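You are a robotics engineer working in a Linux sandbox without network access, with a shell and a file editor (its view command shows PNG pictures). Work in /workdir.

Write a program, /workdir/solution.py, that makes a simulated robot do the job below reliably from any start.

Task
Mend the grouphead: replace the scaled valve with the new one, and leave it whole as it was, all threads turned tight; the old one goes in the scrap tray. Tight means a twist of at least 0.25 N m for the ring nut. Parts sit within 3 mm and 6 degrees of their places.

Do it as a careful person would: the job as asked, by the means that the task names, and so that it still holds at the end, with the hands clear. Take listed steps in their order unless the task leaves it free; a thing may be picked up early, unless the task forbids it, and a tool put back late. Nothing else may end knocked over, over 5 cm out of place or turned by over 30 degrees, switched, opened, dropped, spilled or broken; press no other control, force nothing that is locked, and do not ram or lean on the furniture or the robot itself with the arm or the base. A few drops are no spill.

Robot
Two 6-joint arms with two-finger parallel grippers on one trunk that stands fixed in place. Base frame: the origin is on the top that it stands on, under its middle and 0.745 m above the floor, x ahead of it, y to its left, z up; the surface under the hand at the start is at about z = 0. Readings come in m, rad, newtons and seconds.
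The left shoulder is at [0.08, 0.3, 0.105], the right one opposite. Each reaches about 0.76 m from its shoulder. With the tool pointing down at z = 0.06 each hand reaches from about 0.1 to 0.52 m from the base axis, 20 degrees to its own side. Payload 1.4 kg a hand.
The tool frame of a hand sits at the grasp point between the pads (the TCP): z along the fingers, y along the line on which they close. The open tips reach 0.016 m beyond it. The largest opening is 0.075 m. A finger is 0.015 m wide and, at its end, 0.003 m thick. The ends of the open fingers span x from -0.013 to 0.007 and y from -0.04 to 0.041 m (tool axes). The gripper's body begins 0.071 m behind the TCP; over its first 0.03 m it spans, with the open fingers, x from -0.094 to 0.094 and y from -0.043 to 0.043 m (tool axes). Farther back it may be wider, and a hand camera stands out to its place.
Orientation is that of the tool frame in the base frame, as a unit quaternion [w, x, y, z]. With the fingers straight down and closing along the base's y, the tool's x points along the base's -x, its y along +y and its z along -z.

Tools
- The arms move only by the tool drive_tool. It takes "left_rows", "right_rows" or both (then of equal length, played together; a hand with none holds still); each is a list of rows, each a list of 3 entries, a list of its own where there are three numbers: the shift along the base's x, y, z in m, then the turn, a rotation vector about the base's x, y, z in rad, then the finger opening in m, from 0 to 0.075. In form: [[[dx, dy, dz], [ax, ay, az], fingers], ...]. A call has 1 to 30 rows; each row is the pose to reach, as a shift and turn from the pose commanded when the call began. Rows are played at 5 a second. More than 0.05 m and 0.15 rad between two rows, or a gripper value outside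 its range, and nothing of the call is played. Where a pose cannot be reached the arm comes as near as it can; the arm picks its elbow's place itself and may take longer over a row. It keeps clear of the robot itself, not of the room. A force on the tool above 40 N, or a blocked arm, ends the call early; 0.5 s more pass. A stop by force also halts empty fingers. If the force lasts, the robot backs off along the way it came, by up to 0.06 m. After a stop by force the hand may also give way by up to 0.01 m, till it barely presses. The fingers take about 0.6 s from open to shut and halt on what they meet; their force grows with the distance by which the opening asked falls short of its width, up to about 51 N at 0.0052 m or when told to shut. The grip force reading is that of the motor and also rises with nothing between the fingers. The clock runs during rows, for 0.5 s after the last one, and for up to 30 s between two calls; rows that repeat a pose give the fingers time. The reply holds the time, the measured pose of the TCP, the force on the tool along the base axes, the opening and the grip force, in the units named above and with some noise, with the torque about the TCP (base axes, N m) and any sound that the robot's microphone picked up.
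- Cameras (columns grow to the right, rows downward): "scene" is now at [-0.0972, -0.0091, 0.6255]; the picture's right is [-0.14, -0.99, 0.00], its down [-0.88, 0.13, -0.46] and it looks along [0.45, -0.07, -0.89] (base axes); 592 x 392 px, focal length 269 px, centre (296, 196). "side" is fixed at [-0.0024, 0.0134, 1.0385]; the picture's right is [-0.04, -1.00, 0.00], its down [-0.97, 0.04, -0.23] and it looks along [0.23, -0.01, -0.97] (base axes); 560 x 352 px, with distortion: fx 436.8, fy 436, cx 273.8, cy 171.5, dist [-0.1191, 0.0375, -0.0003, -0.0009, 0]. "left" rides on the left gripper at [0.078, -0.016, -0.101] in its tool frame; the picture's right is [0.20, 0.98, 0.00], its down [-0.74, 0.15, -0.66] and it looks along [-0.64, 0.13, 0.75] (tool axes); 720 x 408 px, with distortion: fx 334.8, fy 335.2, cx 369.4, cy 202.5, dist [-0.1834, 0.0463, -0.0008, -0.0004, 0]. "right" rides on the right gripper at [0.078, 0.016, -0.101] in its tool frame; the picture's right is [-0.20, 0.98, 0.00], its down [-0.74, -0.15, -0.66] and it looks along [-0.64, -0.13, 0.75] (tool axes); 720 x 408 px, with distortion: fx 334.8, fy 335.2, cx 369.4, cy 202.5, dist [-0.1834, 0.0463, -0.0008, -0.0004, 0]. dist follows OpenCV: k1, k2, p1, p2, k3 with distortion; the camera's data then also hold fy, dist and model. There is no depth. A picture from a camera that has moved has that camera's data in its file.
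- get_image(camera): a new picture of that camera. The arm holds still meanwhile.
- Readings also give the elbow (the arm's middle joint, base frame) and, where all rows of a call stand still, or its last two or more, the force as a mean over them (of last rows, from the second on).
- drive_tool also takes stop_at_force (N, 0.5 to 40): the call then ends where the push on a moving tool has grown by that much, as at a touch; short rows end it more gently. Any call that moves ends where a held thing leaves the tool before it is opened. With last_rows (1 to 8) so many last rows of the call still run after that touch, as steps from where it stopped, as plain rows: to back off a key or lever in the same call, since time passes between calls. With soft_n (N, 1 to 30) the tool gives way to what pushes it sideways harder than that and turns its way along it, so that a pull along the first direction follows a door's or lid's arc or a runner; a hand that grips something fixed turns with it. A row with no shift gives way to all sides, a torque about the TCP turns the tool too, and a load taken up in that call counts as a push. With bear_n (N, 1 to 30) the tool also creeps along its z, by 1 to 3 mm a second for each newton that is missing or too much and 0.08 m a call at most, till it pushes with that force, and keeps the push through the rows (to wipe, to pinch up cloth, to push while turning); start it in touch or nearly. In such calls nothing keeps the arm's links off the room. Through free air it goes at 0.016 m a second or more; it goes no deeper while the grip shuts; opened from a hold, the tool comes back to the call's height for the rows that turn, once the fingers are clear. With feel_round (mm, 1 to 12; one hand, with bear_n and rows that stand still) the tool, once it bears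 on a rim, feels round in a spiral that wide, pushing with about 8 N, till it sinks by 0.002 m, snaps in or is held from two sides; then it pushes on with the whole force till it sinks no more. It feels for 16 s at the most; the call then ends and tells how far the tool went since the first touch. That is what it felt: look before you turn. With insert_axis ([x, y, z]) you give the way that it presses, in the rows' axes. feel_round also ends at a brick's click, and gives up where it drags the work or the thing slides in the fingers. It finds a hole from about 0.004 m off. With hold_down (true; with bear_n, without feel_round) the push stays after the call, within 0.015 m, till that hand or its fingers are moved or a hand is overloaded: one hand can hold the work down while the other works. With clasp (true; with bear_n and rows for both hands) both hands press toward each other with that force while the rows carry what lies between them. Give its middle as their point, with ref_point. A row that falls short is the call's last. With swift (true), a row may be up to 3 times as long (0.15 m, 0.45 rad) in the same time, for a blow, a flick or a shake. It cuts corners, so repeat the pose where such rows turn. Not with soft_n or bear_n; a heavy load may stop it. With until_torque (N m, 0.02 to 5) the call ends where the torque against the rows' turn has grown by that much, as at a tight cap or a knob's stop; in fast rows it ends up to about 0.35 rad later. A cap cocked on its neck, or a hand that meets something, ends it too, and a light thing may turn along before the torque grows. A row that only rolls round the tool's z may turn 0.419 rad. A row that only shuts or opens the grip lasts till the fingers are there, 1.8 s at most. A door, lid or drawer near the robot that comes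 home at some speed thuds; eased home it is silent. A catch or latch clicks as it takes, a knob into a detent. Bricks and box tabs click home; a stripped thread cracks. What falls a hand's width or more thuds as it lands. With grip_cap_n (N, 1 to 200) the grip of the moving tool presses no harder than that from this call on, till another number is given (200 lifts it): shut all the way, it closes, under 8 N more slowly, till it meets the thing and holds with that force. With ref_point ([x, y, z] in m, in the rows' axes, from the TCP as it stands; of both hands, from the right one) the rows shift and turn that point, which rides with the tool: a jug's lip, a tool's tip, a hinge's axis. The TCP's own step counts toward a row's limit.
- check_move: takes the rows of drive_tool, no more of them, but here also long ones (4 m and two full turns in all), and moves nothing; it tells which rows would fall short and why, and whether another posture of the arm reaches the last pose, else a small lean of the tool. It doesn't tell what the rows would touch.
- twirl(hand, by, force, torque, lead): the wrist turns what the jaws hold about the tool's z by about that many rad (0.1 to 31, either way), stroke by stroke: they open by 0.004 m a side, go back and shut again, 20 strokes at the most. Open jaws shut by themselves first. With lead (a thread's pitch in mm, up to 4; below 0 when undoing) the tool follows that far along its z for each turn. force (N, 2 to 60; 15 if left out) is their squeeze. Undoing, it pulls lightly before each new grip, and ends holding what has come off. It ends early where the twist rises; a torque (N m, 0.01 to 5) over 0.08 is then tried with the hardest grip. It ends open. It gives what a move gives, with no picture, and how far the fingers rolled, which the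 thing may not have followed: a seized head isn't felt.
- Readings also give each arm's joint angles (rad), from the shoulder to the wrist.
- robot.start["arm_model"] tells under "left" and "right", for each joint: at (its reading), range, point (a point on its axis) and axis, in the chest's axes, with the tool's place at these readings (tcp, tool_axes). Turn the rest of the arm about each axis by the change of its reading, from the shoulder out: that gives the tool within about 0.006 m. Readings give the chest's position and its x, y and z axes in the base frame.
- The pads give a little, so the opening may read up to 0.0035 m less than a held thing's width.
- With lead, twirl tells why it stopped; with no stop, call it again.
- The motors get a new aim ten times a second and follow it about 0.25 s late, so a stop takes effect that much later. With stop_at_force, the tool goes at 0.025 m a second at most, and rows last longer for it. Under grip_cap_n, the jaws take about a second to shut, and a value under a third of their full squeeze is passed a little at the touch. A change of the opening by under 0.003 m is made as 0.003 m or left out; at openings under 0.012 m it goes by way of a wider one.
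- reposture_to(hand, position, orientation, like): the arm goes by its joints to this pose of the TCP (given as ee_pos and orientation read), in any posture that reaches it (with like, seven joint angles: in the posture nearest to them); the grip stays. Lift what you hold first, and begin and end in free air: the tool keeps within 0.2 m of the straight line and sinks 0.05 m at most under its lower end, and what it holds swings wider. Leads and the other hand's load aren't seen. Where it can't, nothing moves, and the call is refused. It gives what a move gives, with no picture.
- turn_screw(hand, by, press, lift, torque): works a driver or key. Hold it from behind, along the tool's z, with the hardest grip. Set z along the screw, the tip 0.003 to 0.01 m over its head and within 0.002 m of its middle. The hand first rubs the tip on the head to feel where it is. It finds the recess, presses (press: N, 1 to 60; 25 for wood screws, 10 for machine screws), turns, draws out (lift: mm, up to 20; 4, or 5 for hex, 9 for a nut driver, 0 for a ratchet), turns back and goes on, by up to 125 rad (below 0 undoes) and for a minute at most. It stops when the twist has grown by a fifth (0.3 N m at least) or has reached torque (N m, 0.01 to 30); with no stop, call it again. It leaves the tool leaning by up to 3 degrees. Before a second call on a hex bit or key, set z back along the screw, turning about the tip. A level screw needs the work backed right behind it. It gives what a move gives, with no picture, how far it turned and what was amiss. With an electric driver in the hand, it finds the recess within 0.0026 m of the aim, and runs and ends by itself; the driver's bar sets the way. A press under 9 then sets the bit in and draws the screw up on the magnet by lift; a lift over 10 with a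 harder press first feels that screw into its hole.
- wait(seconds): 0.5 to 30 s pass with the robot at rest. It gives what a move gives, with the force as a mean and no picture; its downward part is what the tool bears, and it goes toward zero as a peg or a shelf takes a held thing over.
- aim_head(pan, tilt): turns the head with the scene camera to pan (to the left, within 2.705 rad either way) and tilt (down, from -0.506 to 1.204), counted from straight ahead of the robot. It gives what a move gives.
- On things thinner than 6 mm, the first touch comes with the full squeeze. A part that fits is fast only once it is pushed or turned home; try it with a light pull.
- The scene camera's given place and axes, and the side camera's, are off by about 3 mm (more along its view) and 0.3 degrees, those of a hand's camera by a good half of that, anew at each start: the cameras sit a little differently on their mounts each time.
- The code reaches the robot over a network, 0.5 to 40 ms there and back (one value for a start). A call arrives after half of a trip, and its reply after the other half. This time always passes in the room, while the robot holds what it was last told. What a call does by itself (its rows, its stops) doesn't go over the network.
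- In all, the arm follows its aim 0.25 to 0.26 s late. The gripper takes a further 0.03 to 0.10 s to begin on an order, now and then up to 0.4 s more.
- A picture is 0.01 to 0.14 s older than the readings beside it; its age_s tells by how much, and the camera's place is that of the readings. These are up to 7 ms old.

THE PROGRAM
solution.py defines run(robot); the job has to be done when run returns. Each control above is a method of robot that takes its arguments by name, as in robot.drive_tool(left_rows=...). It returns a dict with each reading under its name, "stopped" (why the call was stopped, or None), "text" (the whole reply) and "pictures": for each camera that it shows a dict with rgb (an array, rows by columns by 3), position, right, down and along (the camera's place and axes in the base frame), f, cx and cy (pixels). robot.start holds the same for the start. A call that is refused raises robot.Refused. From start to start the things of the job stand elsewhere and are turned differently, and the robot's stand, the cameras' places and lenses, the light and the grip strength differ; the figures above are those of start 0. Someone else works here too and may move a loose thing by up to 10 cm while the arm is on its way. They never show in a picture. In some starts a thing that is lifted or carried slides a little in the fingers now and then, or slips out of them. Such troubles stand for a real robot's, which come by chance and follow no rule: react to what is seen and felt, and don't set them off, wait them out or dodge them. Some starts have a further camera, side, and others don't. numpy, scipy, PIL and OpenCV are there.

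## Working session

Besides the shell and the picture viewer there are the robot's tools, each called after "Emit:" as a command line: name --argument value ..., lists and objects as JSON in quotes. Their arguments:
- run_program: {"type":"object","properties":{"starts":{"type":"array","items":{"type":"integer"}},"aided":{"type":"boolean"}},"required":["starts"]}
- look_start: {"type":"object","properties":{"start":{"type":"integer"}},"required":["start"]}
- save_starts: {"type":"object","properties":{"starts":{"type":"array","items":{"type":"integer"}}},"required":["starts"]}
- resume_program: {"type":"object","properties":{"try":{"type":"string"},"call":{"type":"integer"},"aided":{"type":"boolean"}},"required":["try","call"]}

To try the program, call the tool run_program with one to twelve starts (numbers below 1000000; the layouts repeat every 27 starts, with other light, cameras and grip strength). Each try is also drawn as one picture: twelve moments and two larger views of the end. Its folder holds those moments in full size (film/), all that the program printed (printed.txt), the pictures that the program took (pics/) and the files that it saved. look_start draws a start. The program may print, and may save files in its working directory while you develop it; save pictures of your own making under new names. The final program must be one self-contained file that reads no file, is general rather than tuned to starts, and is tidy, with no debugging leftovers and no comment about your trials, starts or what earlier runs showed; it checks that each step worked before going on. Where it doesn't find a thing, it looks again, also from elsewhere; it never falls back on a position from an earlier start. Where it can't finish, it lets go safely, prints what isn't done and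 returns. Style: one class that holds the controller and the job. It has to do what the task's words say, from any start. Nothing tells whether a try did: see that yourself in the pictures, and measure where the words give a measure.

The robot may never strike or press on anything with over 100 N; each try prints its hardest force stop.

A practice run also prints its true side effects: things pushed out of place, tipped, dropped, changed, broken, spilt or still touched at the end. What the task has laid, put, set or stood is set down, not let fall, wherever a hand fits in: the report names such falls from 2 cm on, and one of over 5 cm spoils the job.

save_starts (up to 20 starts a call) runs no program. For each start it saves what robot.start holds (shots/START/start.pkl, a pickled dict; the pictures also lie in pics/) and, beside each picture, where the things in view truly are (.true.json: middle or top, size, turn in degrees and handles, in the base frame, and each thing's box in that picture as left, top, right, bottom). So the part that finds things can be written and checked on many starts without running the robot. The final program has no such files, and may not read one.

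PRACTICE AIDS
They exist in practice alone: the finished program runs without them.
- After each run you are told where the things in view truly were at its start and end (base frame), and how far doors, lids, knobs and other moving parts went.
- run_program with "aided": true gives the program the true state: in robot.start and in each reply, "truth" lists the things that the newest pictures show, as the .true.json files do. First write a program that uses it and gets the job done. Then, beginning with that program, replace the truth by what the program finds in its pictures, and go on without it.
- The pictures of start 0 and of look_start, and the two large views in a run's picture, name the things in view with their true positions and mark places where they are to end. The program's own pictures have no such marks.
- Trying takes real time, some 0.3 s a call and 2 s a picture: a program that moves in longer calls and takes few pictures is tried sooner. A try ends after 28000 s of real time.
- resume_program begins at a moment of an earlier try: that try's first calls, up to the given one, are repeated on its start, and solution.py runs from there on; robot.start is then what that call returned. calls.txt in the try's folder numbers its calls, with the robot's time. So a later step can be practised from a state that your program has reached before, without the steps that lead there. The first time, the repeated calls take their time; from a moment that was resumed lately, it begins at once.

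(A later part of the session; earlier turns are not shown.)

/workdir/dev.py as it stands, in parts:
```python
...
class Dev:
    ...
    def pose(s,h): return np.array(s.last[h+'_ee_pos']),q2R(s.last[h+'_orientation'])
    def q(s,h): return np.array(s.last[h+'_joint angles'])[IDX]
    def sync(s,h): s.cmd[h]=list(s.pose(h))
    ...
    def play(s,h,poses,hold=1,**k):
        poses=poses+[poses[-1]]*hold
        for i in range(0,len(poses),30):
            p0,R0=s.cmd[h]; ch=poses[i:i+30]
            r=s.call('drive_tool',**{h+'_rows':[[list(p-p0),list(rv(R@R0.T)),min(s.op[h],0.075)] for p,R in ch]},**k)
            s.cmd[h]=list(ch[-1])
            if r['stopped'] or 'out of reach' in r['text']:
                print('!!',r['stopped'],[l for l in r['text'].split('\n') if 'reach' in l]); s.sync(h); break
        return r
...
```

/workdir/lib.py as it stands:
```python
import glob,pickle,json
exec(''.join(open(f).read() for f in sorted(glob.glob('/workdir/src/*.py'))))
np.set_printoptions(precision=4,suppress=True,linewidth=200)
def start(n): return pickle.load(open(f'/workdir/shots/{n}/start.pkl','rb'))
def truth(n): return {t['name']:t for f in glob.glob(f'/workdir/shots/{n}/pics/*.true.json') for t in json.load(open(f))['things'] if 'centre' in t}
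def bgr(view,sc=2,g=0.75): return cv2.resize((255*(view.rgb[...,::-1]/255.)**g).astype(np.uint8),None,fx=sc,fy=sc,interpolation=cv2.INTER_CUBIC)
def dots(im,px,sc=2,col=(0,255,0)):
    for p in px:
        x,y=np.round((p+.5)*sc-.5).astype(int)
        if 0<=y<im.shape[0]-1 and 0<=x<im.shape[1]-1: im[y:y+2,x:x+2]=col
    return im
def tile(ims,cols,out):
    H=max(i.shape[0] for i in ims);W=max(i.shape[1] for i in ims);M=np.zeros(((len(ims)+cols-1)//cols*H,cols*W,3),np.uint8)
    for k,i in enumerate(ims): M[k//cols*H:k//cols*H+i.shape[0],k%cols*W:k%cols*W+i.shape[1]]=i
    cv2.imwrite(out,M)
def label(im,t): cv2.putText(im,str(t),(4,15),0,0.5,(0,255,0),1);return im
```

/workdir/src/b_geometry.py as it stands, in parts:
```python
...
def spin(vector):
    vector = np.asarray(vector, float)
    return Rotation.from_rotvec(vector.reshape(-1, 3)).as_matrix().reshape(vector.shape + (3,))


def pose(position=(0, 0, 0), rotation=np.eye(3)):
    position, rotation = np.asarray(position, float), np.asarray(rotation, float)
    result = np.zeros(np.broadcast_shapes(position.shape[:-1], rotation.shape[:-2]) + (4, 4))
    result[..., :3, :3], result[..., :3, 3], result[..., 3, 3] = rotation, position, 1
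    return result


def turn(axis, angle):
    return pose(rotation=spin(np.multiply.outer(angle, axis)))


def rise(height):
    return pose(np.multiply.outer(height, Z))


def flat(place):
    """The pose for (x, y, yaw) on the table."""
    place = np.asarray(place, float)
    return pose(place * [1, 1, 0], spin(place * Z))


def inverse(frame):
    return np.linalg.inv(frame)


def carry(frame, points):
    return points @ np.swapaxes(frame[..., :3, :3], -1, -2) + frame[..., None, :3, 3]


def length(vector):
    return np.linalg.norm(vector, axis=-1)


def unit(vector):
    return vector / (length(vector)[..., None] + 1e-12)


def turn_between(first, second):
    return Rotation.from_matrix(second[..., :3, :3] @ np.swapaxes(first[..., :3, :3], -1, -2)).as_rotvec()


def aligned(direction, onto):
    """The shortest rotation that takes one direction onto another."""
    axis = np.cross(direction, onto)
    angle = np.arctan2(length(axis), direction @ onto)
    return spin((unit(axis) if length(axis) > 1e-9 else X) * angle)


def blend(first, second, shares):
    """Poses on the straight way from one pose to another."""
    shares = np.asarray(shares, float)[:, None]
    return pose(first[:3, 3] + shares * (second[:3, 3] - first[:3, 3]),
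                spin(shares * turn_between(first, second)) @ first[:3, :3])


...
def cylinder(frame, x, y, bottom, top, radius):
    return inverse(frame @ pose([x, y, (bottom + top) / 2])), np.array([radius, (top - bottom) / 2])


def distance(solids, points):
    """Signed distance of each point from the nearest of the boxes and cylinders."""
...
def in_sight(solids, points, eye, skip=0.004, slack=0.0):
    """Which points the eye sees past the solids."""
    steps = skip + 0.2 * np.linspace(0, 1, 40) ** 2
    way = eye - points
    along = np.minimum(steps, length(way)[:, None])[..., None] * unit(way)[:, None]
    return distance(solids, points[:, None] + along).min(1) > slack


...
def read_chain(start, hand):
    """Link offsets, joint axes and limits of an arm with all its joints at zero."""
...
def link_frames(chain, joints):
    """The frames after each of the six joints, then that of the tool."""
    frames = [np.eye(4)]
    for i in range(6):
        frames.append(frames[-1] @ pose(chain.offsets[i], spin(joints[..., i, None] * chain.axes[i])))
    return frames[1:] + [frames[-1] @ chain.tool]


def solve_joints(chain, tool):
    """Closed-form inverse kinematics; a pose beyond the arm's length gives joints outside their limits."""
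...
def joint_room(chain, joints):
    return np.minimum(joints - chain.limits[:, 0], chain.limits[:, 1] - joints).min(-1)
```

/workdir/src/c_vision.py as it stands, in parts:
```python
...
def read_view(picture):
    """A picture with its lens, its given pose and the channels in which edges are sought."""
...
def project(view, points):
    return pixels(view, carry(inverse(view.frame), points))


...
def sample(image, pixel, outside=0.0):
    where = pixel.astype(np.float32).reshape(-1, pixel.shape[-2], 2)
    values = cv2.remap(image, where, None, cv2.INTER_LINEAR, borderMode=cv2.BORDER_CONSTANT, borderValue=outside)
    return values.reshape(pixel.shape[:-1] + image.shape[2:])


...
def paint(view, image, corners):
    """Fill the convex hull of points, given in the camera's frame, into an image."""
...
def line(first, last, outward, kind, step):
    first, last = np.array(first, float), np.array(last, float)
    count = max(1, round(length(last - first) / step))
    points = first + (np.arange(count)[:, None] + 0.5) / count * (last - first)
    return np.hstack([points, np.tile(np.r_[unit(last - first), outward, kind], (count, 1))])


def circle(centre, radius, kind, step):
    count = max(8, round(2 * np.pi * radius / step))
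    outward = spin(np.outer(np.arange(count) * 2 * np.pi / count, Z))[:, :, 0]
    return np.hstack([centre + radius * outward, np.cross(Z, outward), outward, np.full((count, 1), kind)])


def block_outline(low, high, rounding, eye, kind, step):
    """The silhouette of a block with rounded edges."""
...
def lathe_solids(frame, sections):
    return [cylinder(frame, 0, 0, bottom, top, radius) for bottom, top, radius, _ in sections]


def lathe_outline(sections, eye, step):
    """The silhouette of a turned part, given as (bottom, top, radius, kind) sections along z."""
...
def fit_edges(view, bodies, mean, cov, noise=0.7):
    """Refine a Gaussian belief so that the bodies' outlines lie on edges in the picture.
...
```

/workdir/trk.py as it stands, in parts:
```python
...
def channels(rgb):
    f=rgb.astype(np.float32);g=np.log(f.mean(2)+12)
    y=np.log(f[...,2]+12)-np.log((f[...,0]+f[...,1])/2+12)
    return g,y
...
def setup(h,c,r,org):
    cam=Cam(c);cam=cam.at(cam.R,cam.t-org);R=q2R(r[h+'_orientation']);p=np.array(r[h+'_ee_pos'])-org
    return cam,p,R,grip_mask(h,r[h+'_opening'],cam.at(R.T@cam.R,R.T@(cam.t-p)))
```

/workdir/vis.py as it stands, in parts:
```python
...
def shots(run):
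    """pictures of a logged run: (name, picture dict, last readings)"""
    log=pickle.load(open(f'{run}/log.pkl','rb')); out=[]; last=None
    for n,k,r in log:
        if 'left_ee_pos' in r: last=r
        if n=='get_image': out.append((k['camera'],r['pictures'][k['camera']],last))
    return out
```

```bash
cd /workdir; cat > src/a_head.py <<'E'
"""Replace the scaled valve of a grouphead with the new one.

The ring nut, the cover and the spring come off and are stood on the board, the old valve is laid
in the scrap tray, the new one goes in, and the rest goes back in reverse order. The hand cameras
track the edges of the board and the grouphead, which tells where the soft arms truly are.
Lengths are in metres and angles in radians.
"""
from itertools import product
from types import SimpleNamespace as Record

import cv2
import numpy as np
from scipy.spatial.transform import Rotation

X, Y, Z = np.eye(3)
HANDS = ('left', 'right')
JOINTS = [0, 1, 3, 4, 5, 6]
DARK, LIGHT, ANY, BRASS, RED = range(5)  # how a thing stands out from what lies behind it

# The shapes of the things. Board and grouphead have their origin under the valve's axis.
BOARD_TOP = 0.012
BOARD = (-0.140, -0.250, 0.0), (0.110, 0.250, BOARD_TOP)
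SOCKETS, SOCKET_TOP = ((0.0452, -0.1352), (0.0452, -0.1953)), 0.0275
PEG = (0.050, 0.120)
PLATE = (-0.1101, -0.060, BOARD_TOP), (0.065, 0.060, 0.0267)
UPRIGHT = (0.0503, -0.045, 0.020), (0.0625, 0.045, 0.0832)
MOUTH_TOP = 0.097
MOUTH = [(0.085, MOUTH_TOP, 0.018, BRASS)]
TRAY, TRAY_FLOOR = ((-0.045, -0.055, 0.0), (0.045, 0.055, 0.022)), 0.004
LEAFLET_LEAN = 0.48  # the leaflet has its origin in the middle of its front foot
LEAFLET = (0.0, -0.210, 0.0), (0.004, 0.210, 0.297)
LEAFLET_PANEL = (0.0, -0.190, 0.024), (0.0, -0.053, 0.118)
PITCH = 0.002

# The parts: sections (bottom, top, radius, look) along the axis, the height of the foot when
# fitted, the height and width at which the fingers take it, and their squeeze in newtons.
NUT = dict(name='ring nut', seat=0.087, hold=0.018, width=0.047, squeeze=40,
           sections=[(0.0, 0.019, 0.0236, BRASS)])
COVER = dict(name='valve cover', seat=0.085, hold=0.035, width=0.0254, squeeze=30,
             sections=[(0.0, 0.012, 0.0125, BRASS), (0.012, 0.015, 0.0175, ANY), (0.015, 0.046, 0.0127, ANY)])
SPRING = dict(name='valve spring', seat=0.079, hold=0.037, width=0.0164, squeeze=15,
              sections=[(0.0, 0.038, 0.0082, ANY)])
NEW_VALVE = dict(name='new valve', seat=0.060, hold=0.056, width=0.008, squeeze=30,
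                 sections=[(0.0, 0.012, 0.003, BRASS), (0.014, 0.019, 0.011, BRASS), (0.019, 0.062, 0.004, BRASS)])
OLD_VALVE = dict(NEW_VALVE, name='scaled valve', sections=[s[:3] + (ANY,) for s in NEW_VALVE['sections']])

# The hand in the tool frame; a finger's y counts from its inner face.
OPEN = 0.075
DOWNWARD = np.diag([-1.0, 1.0, -1.0, 1.0])
FINGER_EDGES = [((0.0072, 0.0070, -0.0136), (0.0072, 0.0023, 0.0124), Y),
                ((0.0059, 0.0, 0.0144), (-0.0044, 0.0, 0.0144), Z),
                ((-0.0044, 0.0, 0.0144), (-0.0171, 0.0, 0.0001), -X),
                ((-0.0171, 0.0, 0.0001), (-0.0266, 0.0, -0.0139), -X)]
FINGER_HULL = np.array([(0.007, 0, 0.0145), (0.0075, 0.0025, 0.013), (-0.0045, 0, 0.0145), (-0.017, 0, 0),
                        (0.0075, 0.007, -0.014), (-0.027, 0, -0.014), (0.0075, 0.026, -0.050), (0.0075, 0.026, -0.072),
                        (0.0075, 0, -0.072), (-0.045, 0.003, -0.045), (-0.045, 0.003, -0.072)])
FINGER_BALLS = np.array([(0.005, 0.001, 0.013, 0.002), (-0.003, 0.001, 0.013, 0.002), (0.004, 0.002, 0.003, 0.004),
                         (-0.011, 0.002, 0.003, 0.004), (0.002, 0.003, -0.012, 0.006), (-0.020, 0.003, -0.012, 0.007),
                         (-0.002, 0.008, -0.030, 0.012), (-0.030, 0.006, -0.032, 0.012), (-0.004, 0.014, -0.055, 0.018),
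                         (-0.045, 0.012, -0.056, 0.018)])
HAND_BALLS = np.array([(x, y, -0.085, 0.024) for x in (-0.075, -0.040, -0.005) for y in (-0.045, 0, 0.045)]
                      + [(0.085, 0, -0.110, 0.036), (0.040, 0, -0.130, 0.022),
                         (-0.044, 0, -0.125, 0.045), (-0.044, 0, -0.166, 0.045)])

# The belief: for each arm the steady joint errors, the shift of its foot, the joint errors that
# depend on the posture and the error of its camera's mount; then how the grouphead has shifted.
STEADY, FOOT, PASSING, MOUNT = slice(0, 6), slice(6, 9), slice(9, 15), slice(15, 21)
ARM_SPREAD = np.r_[[0.03] * 6, 0.006, 0.006, 0.003, [0.004] * 6, 0.0012, 0.0012, 0.0022, [0.002] * 3]
HEAD = slice(42, 45)
E
cat > src/d_core.py <<'E'

# --------------------------------------------------------- controller and job

class Mender:
    """Controls the two arms and mends the grouphead. A step that fails raises RuntimeError."""

    def __init__(self, robot):
        self.robot, self.reading = robot, robot.start
        self.mean = np.zeros(HEAD.stop)
        self.cov = np.diag(np.r_[ARM_SPREAD, ARM_SPREAD, 0.002, 0.002, 0.01] ** 2)
        self.arms = [self.make_arm(hand, index) for index, hand in enumerate(HANDS)]
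        self.board = self.tray = self.leaflet = None
        self.parts = [Record(**spec, frame=None, fitted=spec is not NEW_VALVE, loosened=0.0)
                      for spec in (NUT, COVER, SPRING, OLD_VALVE, NEW_VALVE)]
        self.nut, self.cover, self.spring, self.old_valve, self.new_valve = self.parts

    def make_arm(self, hand, index):
        size = len(ARM_SPREAD)
        arm = Record(name=hand, chain=read_chain(self.robot.start, hand), own=slice(index * size, (index + 1) * size),
                     opening=OPEN, held=None, in_hand=None, resting=False,
                     lag=np.outer([-1, 1], [0.005, 0.011, 0.011, 0.009, 0.009, 0.008]))
        arm.joints = self.read_joints(arm)
        arm.aim = arm.joints.copy()
        camera = read_view(self.robot.start['pictures'][hand]).frame
        arm.mount = inverse(link_frames(arm.chain, arm.joints)[-1]) @ camera
        return arm

    # ---- where things are believed to be

    def read_joints(self, arm):
        """The joint readings, sharpened with the finer reading of the tool's position."""
        joints = np.array(self.reading[arm.name + '_joint angles'])[JOINTS]
        tips = link_frames(arm.chain, joints + 1e-4 * np.eye(7, 6, -1))[-1][:, :3, 3]
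        slope = (tips[1:] - tips[0]).T / 1e-4
        miss = self.reading[arm.name + '_ee_pos'] - tips[0]
        return joints + slope.T @ np.linalg.solve(slope @ slope.T + 0.02 * np.eye(3), miss)

    def true_frames(self, arm, joints, state=None):
        own = (self.mean if state is None else state)[..., arm.own]
        foot = pose(own[..., FOOT])
        return [foot @ frame for frame in link_frames(arm.chain, joints + own[..., STEADY] + own[..., PASSING])]

    def tool(self, arm):
        return self.true_frames(arm, arm.joints)[-1]

    def mount(self, arm, state):
        error = state[..., arm.own][..., MOUNT]
        return arm.mount @ pose(error[..., :3], spin(error[..., 3:]))

    def camera(self, arm, state):
        return self.true_frames(arm, arm.joints, state)[-1] @ self.mount(arm, state)

    def joints_for(self, arm, tool):
        """The joint readings at which the tool truly has this pose."""
        own = self.mean[arm.own]
        return solve_joints(arm.chain, pose(-own[FOOT]) @ tool) - own[STEADY] - own[PASSING]

    def grouphead(self, state=None):
        return self.board @ flat((self.mean if state is None else state)[..., HEAD])

    def seat(self, part):
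        return self.grouphead() @ rise(part.seat + part.loosened)

    def fixtures(self):
        """The grouphead and what is fixed to the board, as solids."""
        head = self.grouphead()
        return [box(head, *PLATE), box(head, *UPRIGHT), box(head, (-0.03, -0.02, 0.02), (0.05, 0.02, 0.072)),
                box(head, (-0.01, -0.043, 0.04), (0.01, 0, 0.06)), box(head, (0.04, -0.038, 0.025), (0.05, 0.038, 0.078)),
                cylinder(head, -0.06, 0, 0.02, 0.07, 0.044), cylinder(head, 0, 0, 0.02, 0.085, 0.023),
                cylinder(head, 0, 0, *MOUTH[0][:3]), cylinder(self.board, *PEG, 0, 0.024, 0.004),
                *(cylinder(self.board, x, y, 0, SOCKET_TOP, 0.01) for x, y in SOCKETS)]

    def loose_things(self, but=None):
        solids = []
        if self.tray is not None:
            (x0, y0, _), (x1, y1, top) = TRAY
            solids += [box(self.tray, *corners) for corners in (
                ((x0, y0, 0), (x1, y1, TRAY_FLOOR)), ((x0, y0, 0), (x0 + 0.005, y1, top)),
                ((x1 - 0.005, y0, 0), (x1, y1, top)), ((x0, y0, 0), (x1, y0 + 0.005, top)),
                ((x0, y1 - 0.005, 0), (x1, y1, top)))]
        for part in self.parts:
            frame = self.seat(part) if part.fitted else part.frame
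            if frame is not None and part is not but:
                solids += lathe_solids(frame, part.sections)
        return solids

    def obstacles(self, arm, but=None):
        solids = [box(np.eye(4), (-2, -2, -1), (2, 2, 0)), cylinder(np.eye(4), 0, 0, 0, 0.7, 0.06)]
        if self.board is not None:
            solids += [box(self.board, *BOARD)] + self.fixtures() + self.loose_things(but)
        if self.leaflet is not None:
            solids.append(box(self.leaflet @ turn(Y, LEAFLET_LEAN), (-0.005, -0.215, 0), (0.03, 0.215, 0.3)))
        for other in self.arms:
            if other is not arm:
                frames = self.true_frames(other, other.joints)
                solids.append(box(frames[-1], (-0.10, -0.07, -0.22), (0.12, 0.07, 0.02)))
                for first, last in zip(frames[1:3], frames[2:4]):
                    link = last[:3, 3] - first[:3, 3]
                    solids.append(cylinder(pose(first[:3, 3], aligned(Z, link)), 0, 0, -0.05, length(link) + 0.05, 0.06))
        return solids

    def clearance(self, arm, joints, solids, opening=None):
        """The gap between the arm, with what it holds, and the solids, for a stack of postures."""
        frames = self.true_frames(arm, joints)
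        finger = FINGER_BALLS + [0, (arm.opening if opening is None else opening) / 2, 0, 0]
        balls = [finger, finger * [1, -1, 1, 1], HAND_BALLS]
        if arm.held is not None and opening is None:
            for bottom, top, radius, _ in arm.held.sections:
                rims = np.vstack([circle(z * Z, radius, ANY, 1)[:, :3] for z in (bottom, top)])
                balls.append(np.c_[carry(arm.in_hand, rims), np.zeros(len(rims))])
        balls = np.vstack(balls)
        elbow, wrist = frames[2][..., None, :3, 3], frames[3][..., None, :3, 3]
        forearm = elbow + np.linspace(0, 1, 5)[:, None] * (wrist - elbow)
        centres = np.concatenate([carry(frames[-1], balls[:, :3]), forearm], -2)
        return (distance(solids, centres) - np.r_[balls[:, 3], [0.055] * 5]).min(-1)

    # ---- moving

    def take_reading(self, reply):
        """Note a reply. The errors that depend on the posture fade as an arm moves on."""
        self.reading = reply
        for arm in self.arms:
            joints = self.read_joints(arm)
            kept = np.exp(-length(joints - arm.joints))
            arm.joints, fade, fresh = joints, np.ones(len(self.mean)), np.zeros(len(self.mean))
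            fade[arm.own][PASSING] = kept
            fresh[arm.own][PASSING] = (1 - kept ** 2) * ARM_SPREAD[PASSING] ** 2
            self.mean, self.cov = self.mean * fade, self.cov * np.outer(fade, fade) + np.diag(fresh)

    def drive(self, arm, aims, step, **options):
        """Command the joint aims one after the other. False if the robot ended the move early."""
        way = [arm.aim]
        for aim in aims:
            frames = link_frames(arm.chain, np.linspace(way[-1], aim, 9))[-1]
            rate = max(length(np.diff(frames[:, :3, 3], axis=0)).max() / step,
                       length(turn_between(frames[:-1], frames[1:])).max() / 0.14)
            way += list(np.linspace(way[-1], aim, int(8 * rate) + 2)[1:])
        way = np.array(way[1:])
        while len(way):
            count = min(len(way), 22)
            frames = link_frames(arm.chain, np.vstack([arm.aim, way[:count]]))[-1]
            rows = [[(frame[:3, 3] - frames[0, :3, 3]).tolist(), turn_between(frames[0], frame).tolist(), arm.opening]
                    for frame in frames[1:]]
            reply = self.robot.drive_tool(**{arm.name + '_rows': rows + rows[-1:] * (count == len(way))}, **options)
            self.take_reading(reply)
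            arm.aim, way = way[count - 1], way[count:]
            if reply['stopped'] or 'out of reach' in reply['text']:
                self.reset_aim(arm)
                return False
        return True

    def reset_aim(self, arm):
        """Command the pose that the arm has, so that its command is known again."""
        name, reading = arm.name, self.reading
        aim = arm.joints
        try:
            self.take_reading(self.robot.reposture_to(hand=name, position=reading[name + '_ee_pos'],
                                                      orientation=reading[name + '_orientation'],
                                                      like=reading[name + '_joint angles']))
        except self.robot.Refused:
            pass
        arm.aim = aim

    def follow(self, arm, way, step=0.035, free=True, **options):
        """Take the joints along a way, each commanded ahead by the lag that its friction causes.

        In free air the lags that are left at the end are remembered for the next moves.
        """
        last, lag, sense, aims = arm.joints.copy(), arm.aim - arm.joints, np.zeros(6), []
        for joints in way:
            moves = np.abs(joints - last) > 0.0006
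            sense[moves], last[moves] = np.sign(joints - last)[moves], joints[moves]
            lag = np.where(moves, np.where(sense > 0, arm.lag[1], arm.lag[0]), lag)
            aims.append(np.clip(last + lag, arm.chain.limits[:, 0] + 0.006, arm.chain.limits[:, 1] - 0.006))
        arm.resting = False
        whole = self.drive(arm, aims, step, **options)
        if whole and free:
            surplus = np.clip(arm.aim - arm.joints - lag, -0.008, 0.008)
            arm.lag += 0.8 * surplus * np.array([sense < 0, sense > 0])
        return whole

    def glide(self, arm, tool, step=0.012, **options):
        """Move the tool in a straight line."""
        now = self.tool(arm)
        count = int(max(length(tool[:3, 3] - now[:3, 3]) / step, length(turn_between(now, tool)) / 0.1)) + 1
        way = self.joints_for(arm, blend(now, tool, np.arange(1, count + 1) / count))
        if joint_room(arm.chain, way).min() < -0.02:
            raise RuntimeError(f'the {arm.name} arm does not reach')
        return self.follow(arm, way, 0.02, **options)

    def miss(self, arm, tool):
        """How far the fingertips, or the foot of what they hold, are from where this pose puts them."""
        point = np.r_[0.01 * Z if arm.held is None else arm.in_hand[:3, 3], 1]
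        return ((self.tool(arm) - tool) @ point)[:3]

    def settle(self, arm, tool, within=0.0005):
        """Move the tool to a pose in free air and correct what the friction leaves."""
        for _ in range(5):
            if length(self.miss(arm, tool) * [1, 1, 0.5]) < within and length(turn_between(self.tool(arm), tool)) < 0.015:
                return
            self.glide(arm, tool)

    def squeeze(self, arm, opening, **options):
        """Set the fingers and return the opening that they reach."""
        arm.opening = opening
        self.drive(arm, [arm.aim], 1.0, **options)
        return self.reading[arm.name + '_opening']

    def route(self, arm, goal):
        """Postures that lead to the goal on straight, clear ways in joint space."""
        solids, random = self.obstacles(arm), np.random.default_rng(0)
        ends = np.array([arm.joints, goal])
        shares = np.linspace(0, 1, 25)[:, None]

        def clear(first, last, gaps):
            need = np.minimum(0.022, np.minimum(gaps[0] + 0.1 * shares, gaps[1] + 0.1 * shares[::-1]) - 0.001)[:, 0]
            return (self.clearance(arm, first + shares * (last - first), solids) > need).all()

        def cost(way):
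            return length(np.diff(way, axis=0) * [1, 1, 1, 0.5, 0.3, 0.2]).sum()

        start_gap, goal_gap = self.clearance(arm, ends, solids)
        if clear(*ends, (start_gap, goal_gap)):
            return [goal]
        nodes = ends[0] + random.choice([0, 0.5, 1], (500, 1)) * (ends[1] - ends[0])
        nodes += random.normal(size=nodes.shape) * [0.2, 0.3, 0.3, 0.3, 0.1, 0.2] * random.uniform(0.3, 1.3, (500, 1))
        nodes = nodes[(joint_room(arm.chain, nodes) > 0.04) & (self.clearance(arm, nodes, solids) > 0.03)]
        after_start, before_goal = [], []
        for node in sorted(nodes, key=lambda node: cost([ends[0], node, goal])):
            out, home = clear(ends[0], node, (start_gap, 1)), clear(node, goal, (1, goal_gap))
            if out and home:
                return [node, goal]
            after_start += [node] * bool(out)
            before_goal += [node] * bool(home)
        for first, second in sorted(product(after_start, before_goal), key=lambda two: cost([ends[0], *two, goal]))[:200]:
            if clear(first, second, (1, 1)):
                return [first, second, goal]
        raise RuntimeError(f'no clear way for the {arm.name} arm')

    def travel(self, arm, tool):
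        """Bring the tool to a pose by a clear way."""
        for node in self.route(arm, self.joints_for(arm, tool)):
            if not self.follow(arm, [node]):
                raise RuntimeError(f'the {arm.name} arm was stopped on its way: {self.reading["stopped"]}')

    def rest(self, arm):
        """Put an arm aside, clear of the work and of the head camera's view."""
        if not arm.resting:
            shoulder = arm.chain.offsets[0] * [1, 1, 0]
            self.travel(arm, pose(shoulder) @ turn(Z, 0.8 * np.sign(shoulder[1])) @ pose([0.22, 0, 0.15]) @ DOWNWARD)
            arm.resting = True

    def make_room_for(self, arm):
        for other in self.arms:
            if other is not arm:
                self.rest(other)

    def rate(self, arm, tools, opening, solids):
        """The cost of each series of tool poses (the last stack axis); infinite where one is not feasible."""
        joints = self.joints_for(arm, tools)
        room = joint_room(arm.chain, joints).min(-1)
        feasible = (room > 0.04) & (np.ptp(joints, axis=-2).max(-1) < 1.0)
        gap = np.full(room.shape, -1.0)
        if feasible.any():
            gap[feasible] = self.clearance(arm, joints[feasible], solids, opening).min(-1)
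        cost = 0.15 * joints[..., 0, 5] ** 2 + 0.5 * np.exp(-np.maximum(room, 0) / 0.06) + np.exp(-np.abs(gap) / 0.004)
        return np.where(gap > 0.0005, cost, np.inf)

E
cat > src/e_look.py <<'E'
    # ---- seeing

    def snap(self, camera):
        return read_view(self.robot.get_image(camera=camera)['pictures'][camera])

    def board_edges(self, eye):
        (x0, y0, _), (x1, y1, top) = BOARD
        corners = np.array([(x0, y0, top), (x1, y0, top), (x1, y1, top), (x0, y1, top)])
        edges = [line(first, last, outward, LIGHT if (eye - first) @ outward > -0.003 else ANY, 0.01)
                 for first, last, outward in zip(corners, np.roll(corners, -1, 0), (-Y, X, Y, -X))]
        if eye[2] < 0.4:
            edges += [circle(np.array([x, y, SOCKET_TOP]), 0.0035, DARK, 0.003) for x, y in SOCKETS]
        return np.vstack(edges)

    def grouphead_edges(self, eye):
        plate = block_outline(*PLATE, 0.005, eye, DARK, 0.005)
        upright = block_outline(*UPRIGHT, 0.0026, eye, DARK, 0.005)
        behind = upright[:, :3] + unit(upright[:, :3] - eye) * np.linspace(0, 0.15, 30)[:, None, None]
        edges = [plate, upright[distance([box(np.eye(4), *PLATE)], behind).min(0) > 0.002]]
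        if not self.nut.fitted:
            edges.append(lathe_outline(MOUTH, eye, 0.003))
        return np.vstack(edges)

    def unhidden(self, outline, frame, but=None):
        """An outline function that leaves out what other things hide."""
        solids = self.fixtures() + self.loose_things(but)

        def visible(eye):
            edges = outline(eye)
            points = carry(frame, edges[:, :3] + 0.003 * edges[:, 6:9])
            return edges[in_sight(solids, points, carry(frame, eye[None])[0], 0.006)]
        return visible

    def cover_hand(self, arm, view):
        """Mark what the gripper hides in its own camera's picture."""
        into, half = inverse(self.mount(arm, self.mean)), self.reading[arm.name + '_opening'] / 2
        for side in (-1, 1):
            finger = carry(into, (FINGER_HULL + half * Y) * [1, side, 1])
            paint(view, view.blind, finger[:6])
            paint(view, view.blind, finger[4:])
        paint(view, view.blind, carry(into, np.array(list(product((0.010, -0.02), (-0.064, 0.064), (-0.063, -0.08))))))
        view.blind = cv2.dilate(view.blind, np.ones((7, 7)))

    def cover_part(self, view, part, frame):
        """A copy of a view in which a part is blanked out."""
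        hidden = np.zeros_like(view.blind)
        for bottom, top, radius, _ in part.sections:
            rims = np.vstack([circle(z * Z, radius + 0.002, ANY, 0.008)[:, :3] for z in (bottom, top)])
            paint(view, hidden, carry(inverse(view.frame) @ frame, rims))
        return Record(**{**vars(view), 'blind': view.blind | hidden})

    def look(self, arm):
        """Take a picture with a hand camera and learn from it where the arm and the grouphead are."""
        view = self.snap(arm.name)
        half = self.reading[arm.name + '_opening'] / 2
        if half > 0.03:
            fingers = np.vstack([line((first + half * Y) * flip, (last + half * Y) * flip, outward * flip, DARK, 0.0025)
                                 for first, last, outward in FINGER_EDGES for flip in (X + Y + Z, X - Y + Z)])
            fit = fit_edges(view, [(lambda s: inverse(self.mount(arm, s)), lambda eye: fingers)], self.mean, self.cov)
            if fit.share[0] > 0.6:
                self.mean, self.cov = fit.mean, fit.cov
        self.cover_hand(arm, view)
        view.frame = self.camera(arm, self.mean)
        room = view if arm.held is None else self.cover_part(view, arm.held, self.tool(arm) @ arm.in_hand)
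        bodies = [(lambda s: inverse(self.camera(arm, s)) @ self.board, self.unhidden(self.board_edges, self.board)),
                  (lambda s: inverse(self.camera(arm, s)) @ self.grouphead(s),
                   self.unhidden(self.grouphead_edges, self.grouphead()))]
        drift = np.zeros(len(self.mean))
        drift[arm.own][PASSING], drift[HEAD] = 0.001, (0.0003, 0.0003, 0.003)
        view.tracked = False
        for doubt in (1, 8):
            fit = fit_edges(room, bodies, self.mean, self.cov + np.diag((doubt * drift) ** 2))
            view.fit = fit
            if fit.found.sum() > 15 and fit.share[fit.found.argmax()] > 0.65:
                self.mean, self.cov, view.tracked = fit.mean, fit.cov, True
                break
        view.frame = self.camera(arm, self.mean)
        return view

    def viewpoints(self, arm, target, away):
        """Tool poses from which the hand camera sees the target, best first."""
        headings, leans = np.meshgrid(np.arange(-np.pi, np.pi, 0.26), np.arange(-0.3, 0.9, 0.15))
        tools = turn(Z, headings.ravel()) @ turn(Y, -leans.ravel()) @ DOWNWARD
        sight = carry(arm.mount, away * unit(np.array([[0, -0.2, 1]])))[0]
        tools[:, :3, 3] = target - tools[:, :3, :3] @ sight
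        solids = self.obstacles(arm)
        cost = self.rate(arm, tools[:, None], OPEN, solids) + leans.ravel() ** 2
        order = [i for i in np.argsort(cost) if cost[i] < np.inf]
        tools = tools[order]
        tools = tools[self.clearance(arm, self.joints_for(arm, tools), solids, OPEN) > 0.025]
        eyes = (tools @ arm.mount)[:, :3, 3]
        return [tool for tool, eye in zip(tools, eyes) if in_sight(self.fixtures(), target[None], eye, 0.01)[0]]

    def from_above(self, view, image, height):
        """An image laid onto a level plane in 2 mm cells, and the cells' positions."""
        cells = np.stack(np.meshgrid(np.arange(0.08, 0.7, 0.002), np.arange(-0.6, 0.6, 0.002), [height], indexing='ij'), -1)
        return sample(image, project(view, cells[:, :, 0]), np.nan), cells[:, :, 0]

    def fit_flat(self, view, outline, guess, spread, height=0.0):
        """Fit the place (x, y, yaw) of something that stands level."""
        body = lambda s: inverse(view.frame) @ flat(s) @ rise(height), outline
        return fit_edges(view, [body], np.array(guess, float), np.diag(spread) ** 2)

    def find_board(self, view):
        """Find the board by the grouphead's dark plate with white board on both sides."""
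        light, cells = self.from_above(view, view.channels[DARK], PLATE[1][2])
        light = np.nan_to_num(light - np.nanmean(light))
        grid = np.stack(np.meshgrid(*[np.arange(-0.2, 0.201, 0.002)] * 2, [0.02], indexing='ij'), -1)[:, :, 0]
        merits, yaws = [], np.arange(-0.6, 0.61, 0.15)
        for yaw in yaws:
            gap = distance([box(turn(Z, yaw), PLATE[0], PLATE[1][:2] + (1,)), ], grid + 0.5 * Z)
            dome = distance([cylinder(turn(Z, yaw), -0.05, 0, -1, 1, 0.05)], grid)
            plate, around = (gap < 0) & (dome > 0), (gap > 0.004) & (gap < 0.03)
            merits.append(cv2.filter2D(light, -1, around / around.sum() - plate / plate.sum()))
        merit, fits = np.max(merits, 0), []

        def outline(eye):
            return np.vstack([self.board_edges(eye), block_outline(*PLATE, 0.005, eye, DARK, 0.005)])

        for _ in range(5):
            cell = np.unravel_index(merit.argmax(), merit.shape)
            guess = *cells[cell][:2], yaws[np.argmax(merits, 0)[cell]]
            fits.append(self.fit_flat(view, outline, guess, (0.01, 0.01, 0.1)))
            merit[length(cells - cells[cell]) < 0.05] = -np.inf
        best = max(fits, key=lambda fit: fit.strength[0])
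        return flat(best.mean) if best.share[0] > 0.5 else None

    def find_leaflet(self, view):
        """Find the leaflet behind the board by its outline and its dark panel."""
        def outline(eye):
            edges = []
            for (low, high), kind, step in ((LEAFLET, LIGHT, 0.02), (LEAFLET_PANEL, DARK, 0.006)):
                corners = np.array([(0, low[1], low[2]), (0, high[1], low[2]), (0, high[1], high[2]), (0, low[1], high[2])])
                edges += [line(first, last, outward, kind, step)
                          for first, last, outward in zip(corners, np.roll(corners, -1, 0), (-Z, Y, Z, -Y))]
            edges = np.vstack(edges)
            edges[:, :9] = (edges[:, :9].reshape(-1, 3) @ spin(LEAFLET_LEAN * Y).T).reshape(-1, 9)
            return edges

        yaw = np.arctan2(self.board[1, 0], self.board[0, 0])
        guesses = carry(self.board, np.array([(0.16, y, 0) for y in np.arange(-0.24, 0.25, 0.04)]))
        fits = [self.fit_flat(view, outline, (x, y, yaw), (0.02, 0.02, 0.08)) for x, y, _ in guesses]
        best = max(fits, key=lambda fit: fit.strength[0])
        return flat(best.mean) if best.share[0] > 0.5 else None

    def tray_edges(self, eye):
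        return block_outline(*TRAY, 0.005, eye, RED, 0.005)

    def find_tray(self, view):
        """Find the red tray in a picture."""
        redness, cells = self.from_above(view, -view.channels[RED], BOARD_TOP + TRAY[1][2] / 2)
        count, labels, stats, _ = cv2.connectedComponentsWithStats(np.uint8(redness > np.nanmedian(redness) + 0.5))
        fits = []
        for label in np.flatnonzero((stats[:, 4] > 500) & (stats[:, 4] < 5000)):
            middle = cells[labels == label].mean(0)
            height = self.ground(middle)
            for yaw in np.arange(0, np.pi, np.pi / 6):
                fits.append((self.fit_flat(view, self.tray_edges, (*middle[:2], yaw), (0.008, 0.008, 0.2), height), height))
        if fits:
            best, height = max(fits, key=lambda pair: pair[0].strength[0])
            if best.share[0] > 0.45:
                return flat(best.mean) @ rise(height)
        return None

    def ground(self, point):
        """The height of the board or the table under a point."""
        x, y, _ = carry(inverse(self.board), point[None])[0]
        return BOARD_TOP if BOARD[0][0] < x < BOARD[1][0] and BOARD[0][1] < y < BOARD[1][1] else 0.0

E
cat > t.py <<'E'
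from lib import *
import time
ims=[]
for n in range(27):
    st=start(n);m=Mender(Record(start=st));v=read_view(st['pictures']['scene']);T=truth(n);t0=time.time()
    m.board=m.find_board(v);t1=time.time();l=m.find_leaflet(v);t2=time.time();tr=m.find_tray(v);t3=time.time()
    f=lambda F,c,yaw,per:None if F is None else np.r_[(F[:2,3]-c[:2])*1000,(np.degrees(np.arctan2(F[1,0],F[0,0]))-yaw+per/2)%per-per/2].round(1)
    L=T['grouphead leaflet']
    print(n,f(m.board,T['ring nut']['centre'],0,360),f(None if l is None else l@pose([0.0965,0,0]),L['centre'],L['yaw']+90,360),f(tr,T['scrap tray']['centre'],T['scrap tray']['yaw']+90,180),np.round([t1-t0,t2-t1,t3-t2],1))
E
python t.py
```

```text
0 [5.1 2.6 0. ] [ 8.4 -3.6 -0.7] [ 7.1  0.7 -0. ] [0.7 0.7 0.3]
1 [-6.5  7.7 -0. ] [-9.   2.4 -1.1] [-5.9  7.1 -3.4] [0.6 0.6 0.2]
2 [ 1.1  4.  -0.1] [-0.9  0.8 -0.4] [ 4.1  4.3 -0.5] [0.7 0.7 0.3]
3 [ 1.2 -0.8 -0.2] [ 1.9 -7.2 -1.7] [ 1.6 -1.1 -2.3] [0.8 1.  0.4]
4 [ 3.5 -5.  -0.2] [  6.3 -11.9  -2. ] [ 3.7 -7.6 -2.5] [0.8 1.6 0.3]
5 [ 1.3 -4.  -0. ] [ 0.9 -9.3 -1.4] [ 3.4 -3.7 -0.8] [0.9 0.9 0.3]
6 [-4.6 -1.4 -0.3] [-7.2 -7.3 -1. ] [-3.3 -1.4 -0.1] [0.8 0.9 0.3]
7 [ 2.7  0.1 -0.2] [ 1.7 -4.6  0.5] [ 4.4  0.2 -0.1] [0.7 0.8 0.3]
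8 [9.3 5.4 0.1] [13.4  0.6 -1. ] [11.8  4.1 -0.1] [0.8 0.8 0.2]
9 [1.4 1.6 0. ] [ 2.1 -3.4 -1.2] [ 4.2  2.6 -0. ] [0.6 0.7 0.3]
10 [2.2 5.5 0.2] [-0.8  2.9  0.2] [ 4.8  4.1 -0.2] [0.6 0.8 0.3]
11 [-1.   2.  -0.4] [-3.7 -3.1 -0.3] [-1.6  5.3 -0.4] [0.8 0.7 0.3]
12 [ 0.7 -0.8 -0. ] [ 5.9 -7.  -1.5] [ 3.1 -3.   0.3] [0.6 0.6 0.2]
13 [ 5.3  2.  -0.1] [ 8.1 -3.8 -1.2] [6.8 1.1 0.4] [0.7 0.7 0.2]
14 [0.7 2.  0.1] [ 0.9 -1.3 -1.2] [ 1.5  1.7 -2.4] [0.6 0.7 0.3]
15 [4.7 1.9 0.2] [ 1.1 -0.4  1.1] [7.  0.9 0.3] [0.7 0.7 0.3]
16 [ 3.   4.4 -0.2] [ 1.5  1.1 -0.2] [4.5 4.5 0.9] [0.6 0.7 0.3]
17 [-0.6  2.5  0. ] [ 0.7 -2.5 -1.1] [ 1.9  1.5 -1. ] [0.6 0.7 0.2]
18 [-0.7  2.4  0.1] [-3.8 -1.5 -0.3] [1.7 2.9 0.6] [0.7 1.1 0.4]
19 [ 3.3 -0.1  0. ] [ 2.  -2.4 -0.1] [ 3.7 -1.  -1.2] [1.  1.1 0.4]
20 [0.7 2.5 0.6] [-2.4  2.   0.4] [4.5 2.6 0.7] [0.7 0.8 0.4]
21 [-4.  -2.5  0.1] [-4.7 -5.2  0.5] [-1.5 -3.8 -0. ] [0.8 0.8 0.3]
22 [ 2.9 -4.5 -0. ] [ 0.9 -7.9 -0.1] [ 4.3 -4.5  1. ] [1.1 1.1 0.4]
23 [ 0.3 -1.5 -0. ] [-0.9 -5.2  0.8] [ 2.3 -4.  -1. ] [0.7 1.1 0.4]
24 [-4.6  1.8 -0. ] [-3.7 -3.2 -1.6] [-3.2  0.6 -0.9] [0.8 0.9 0.3]
25 [-0.3 -2.1  0.3] [-3.1 -4.4 -0.4] [ 2.1 -3.4 -2.2] [0.8 0.8 0.3]
26 [ 4.5 -0.3  0.2] [ 5.7 -4.6 -0.1] [ 7.4 -1.9 -0.2] [0.7 1.1 0.4]
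```

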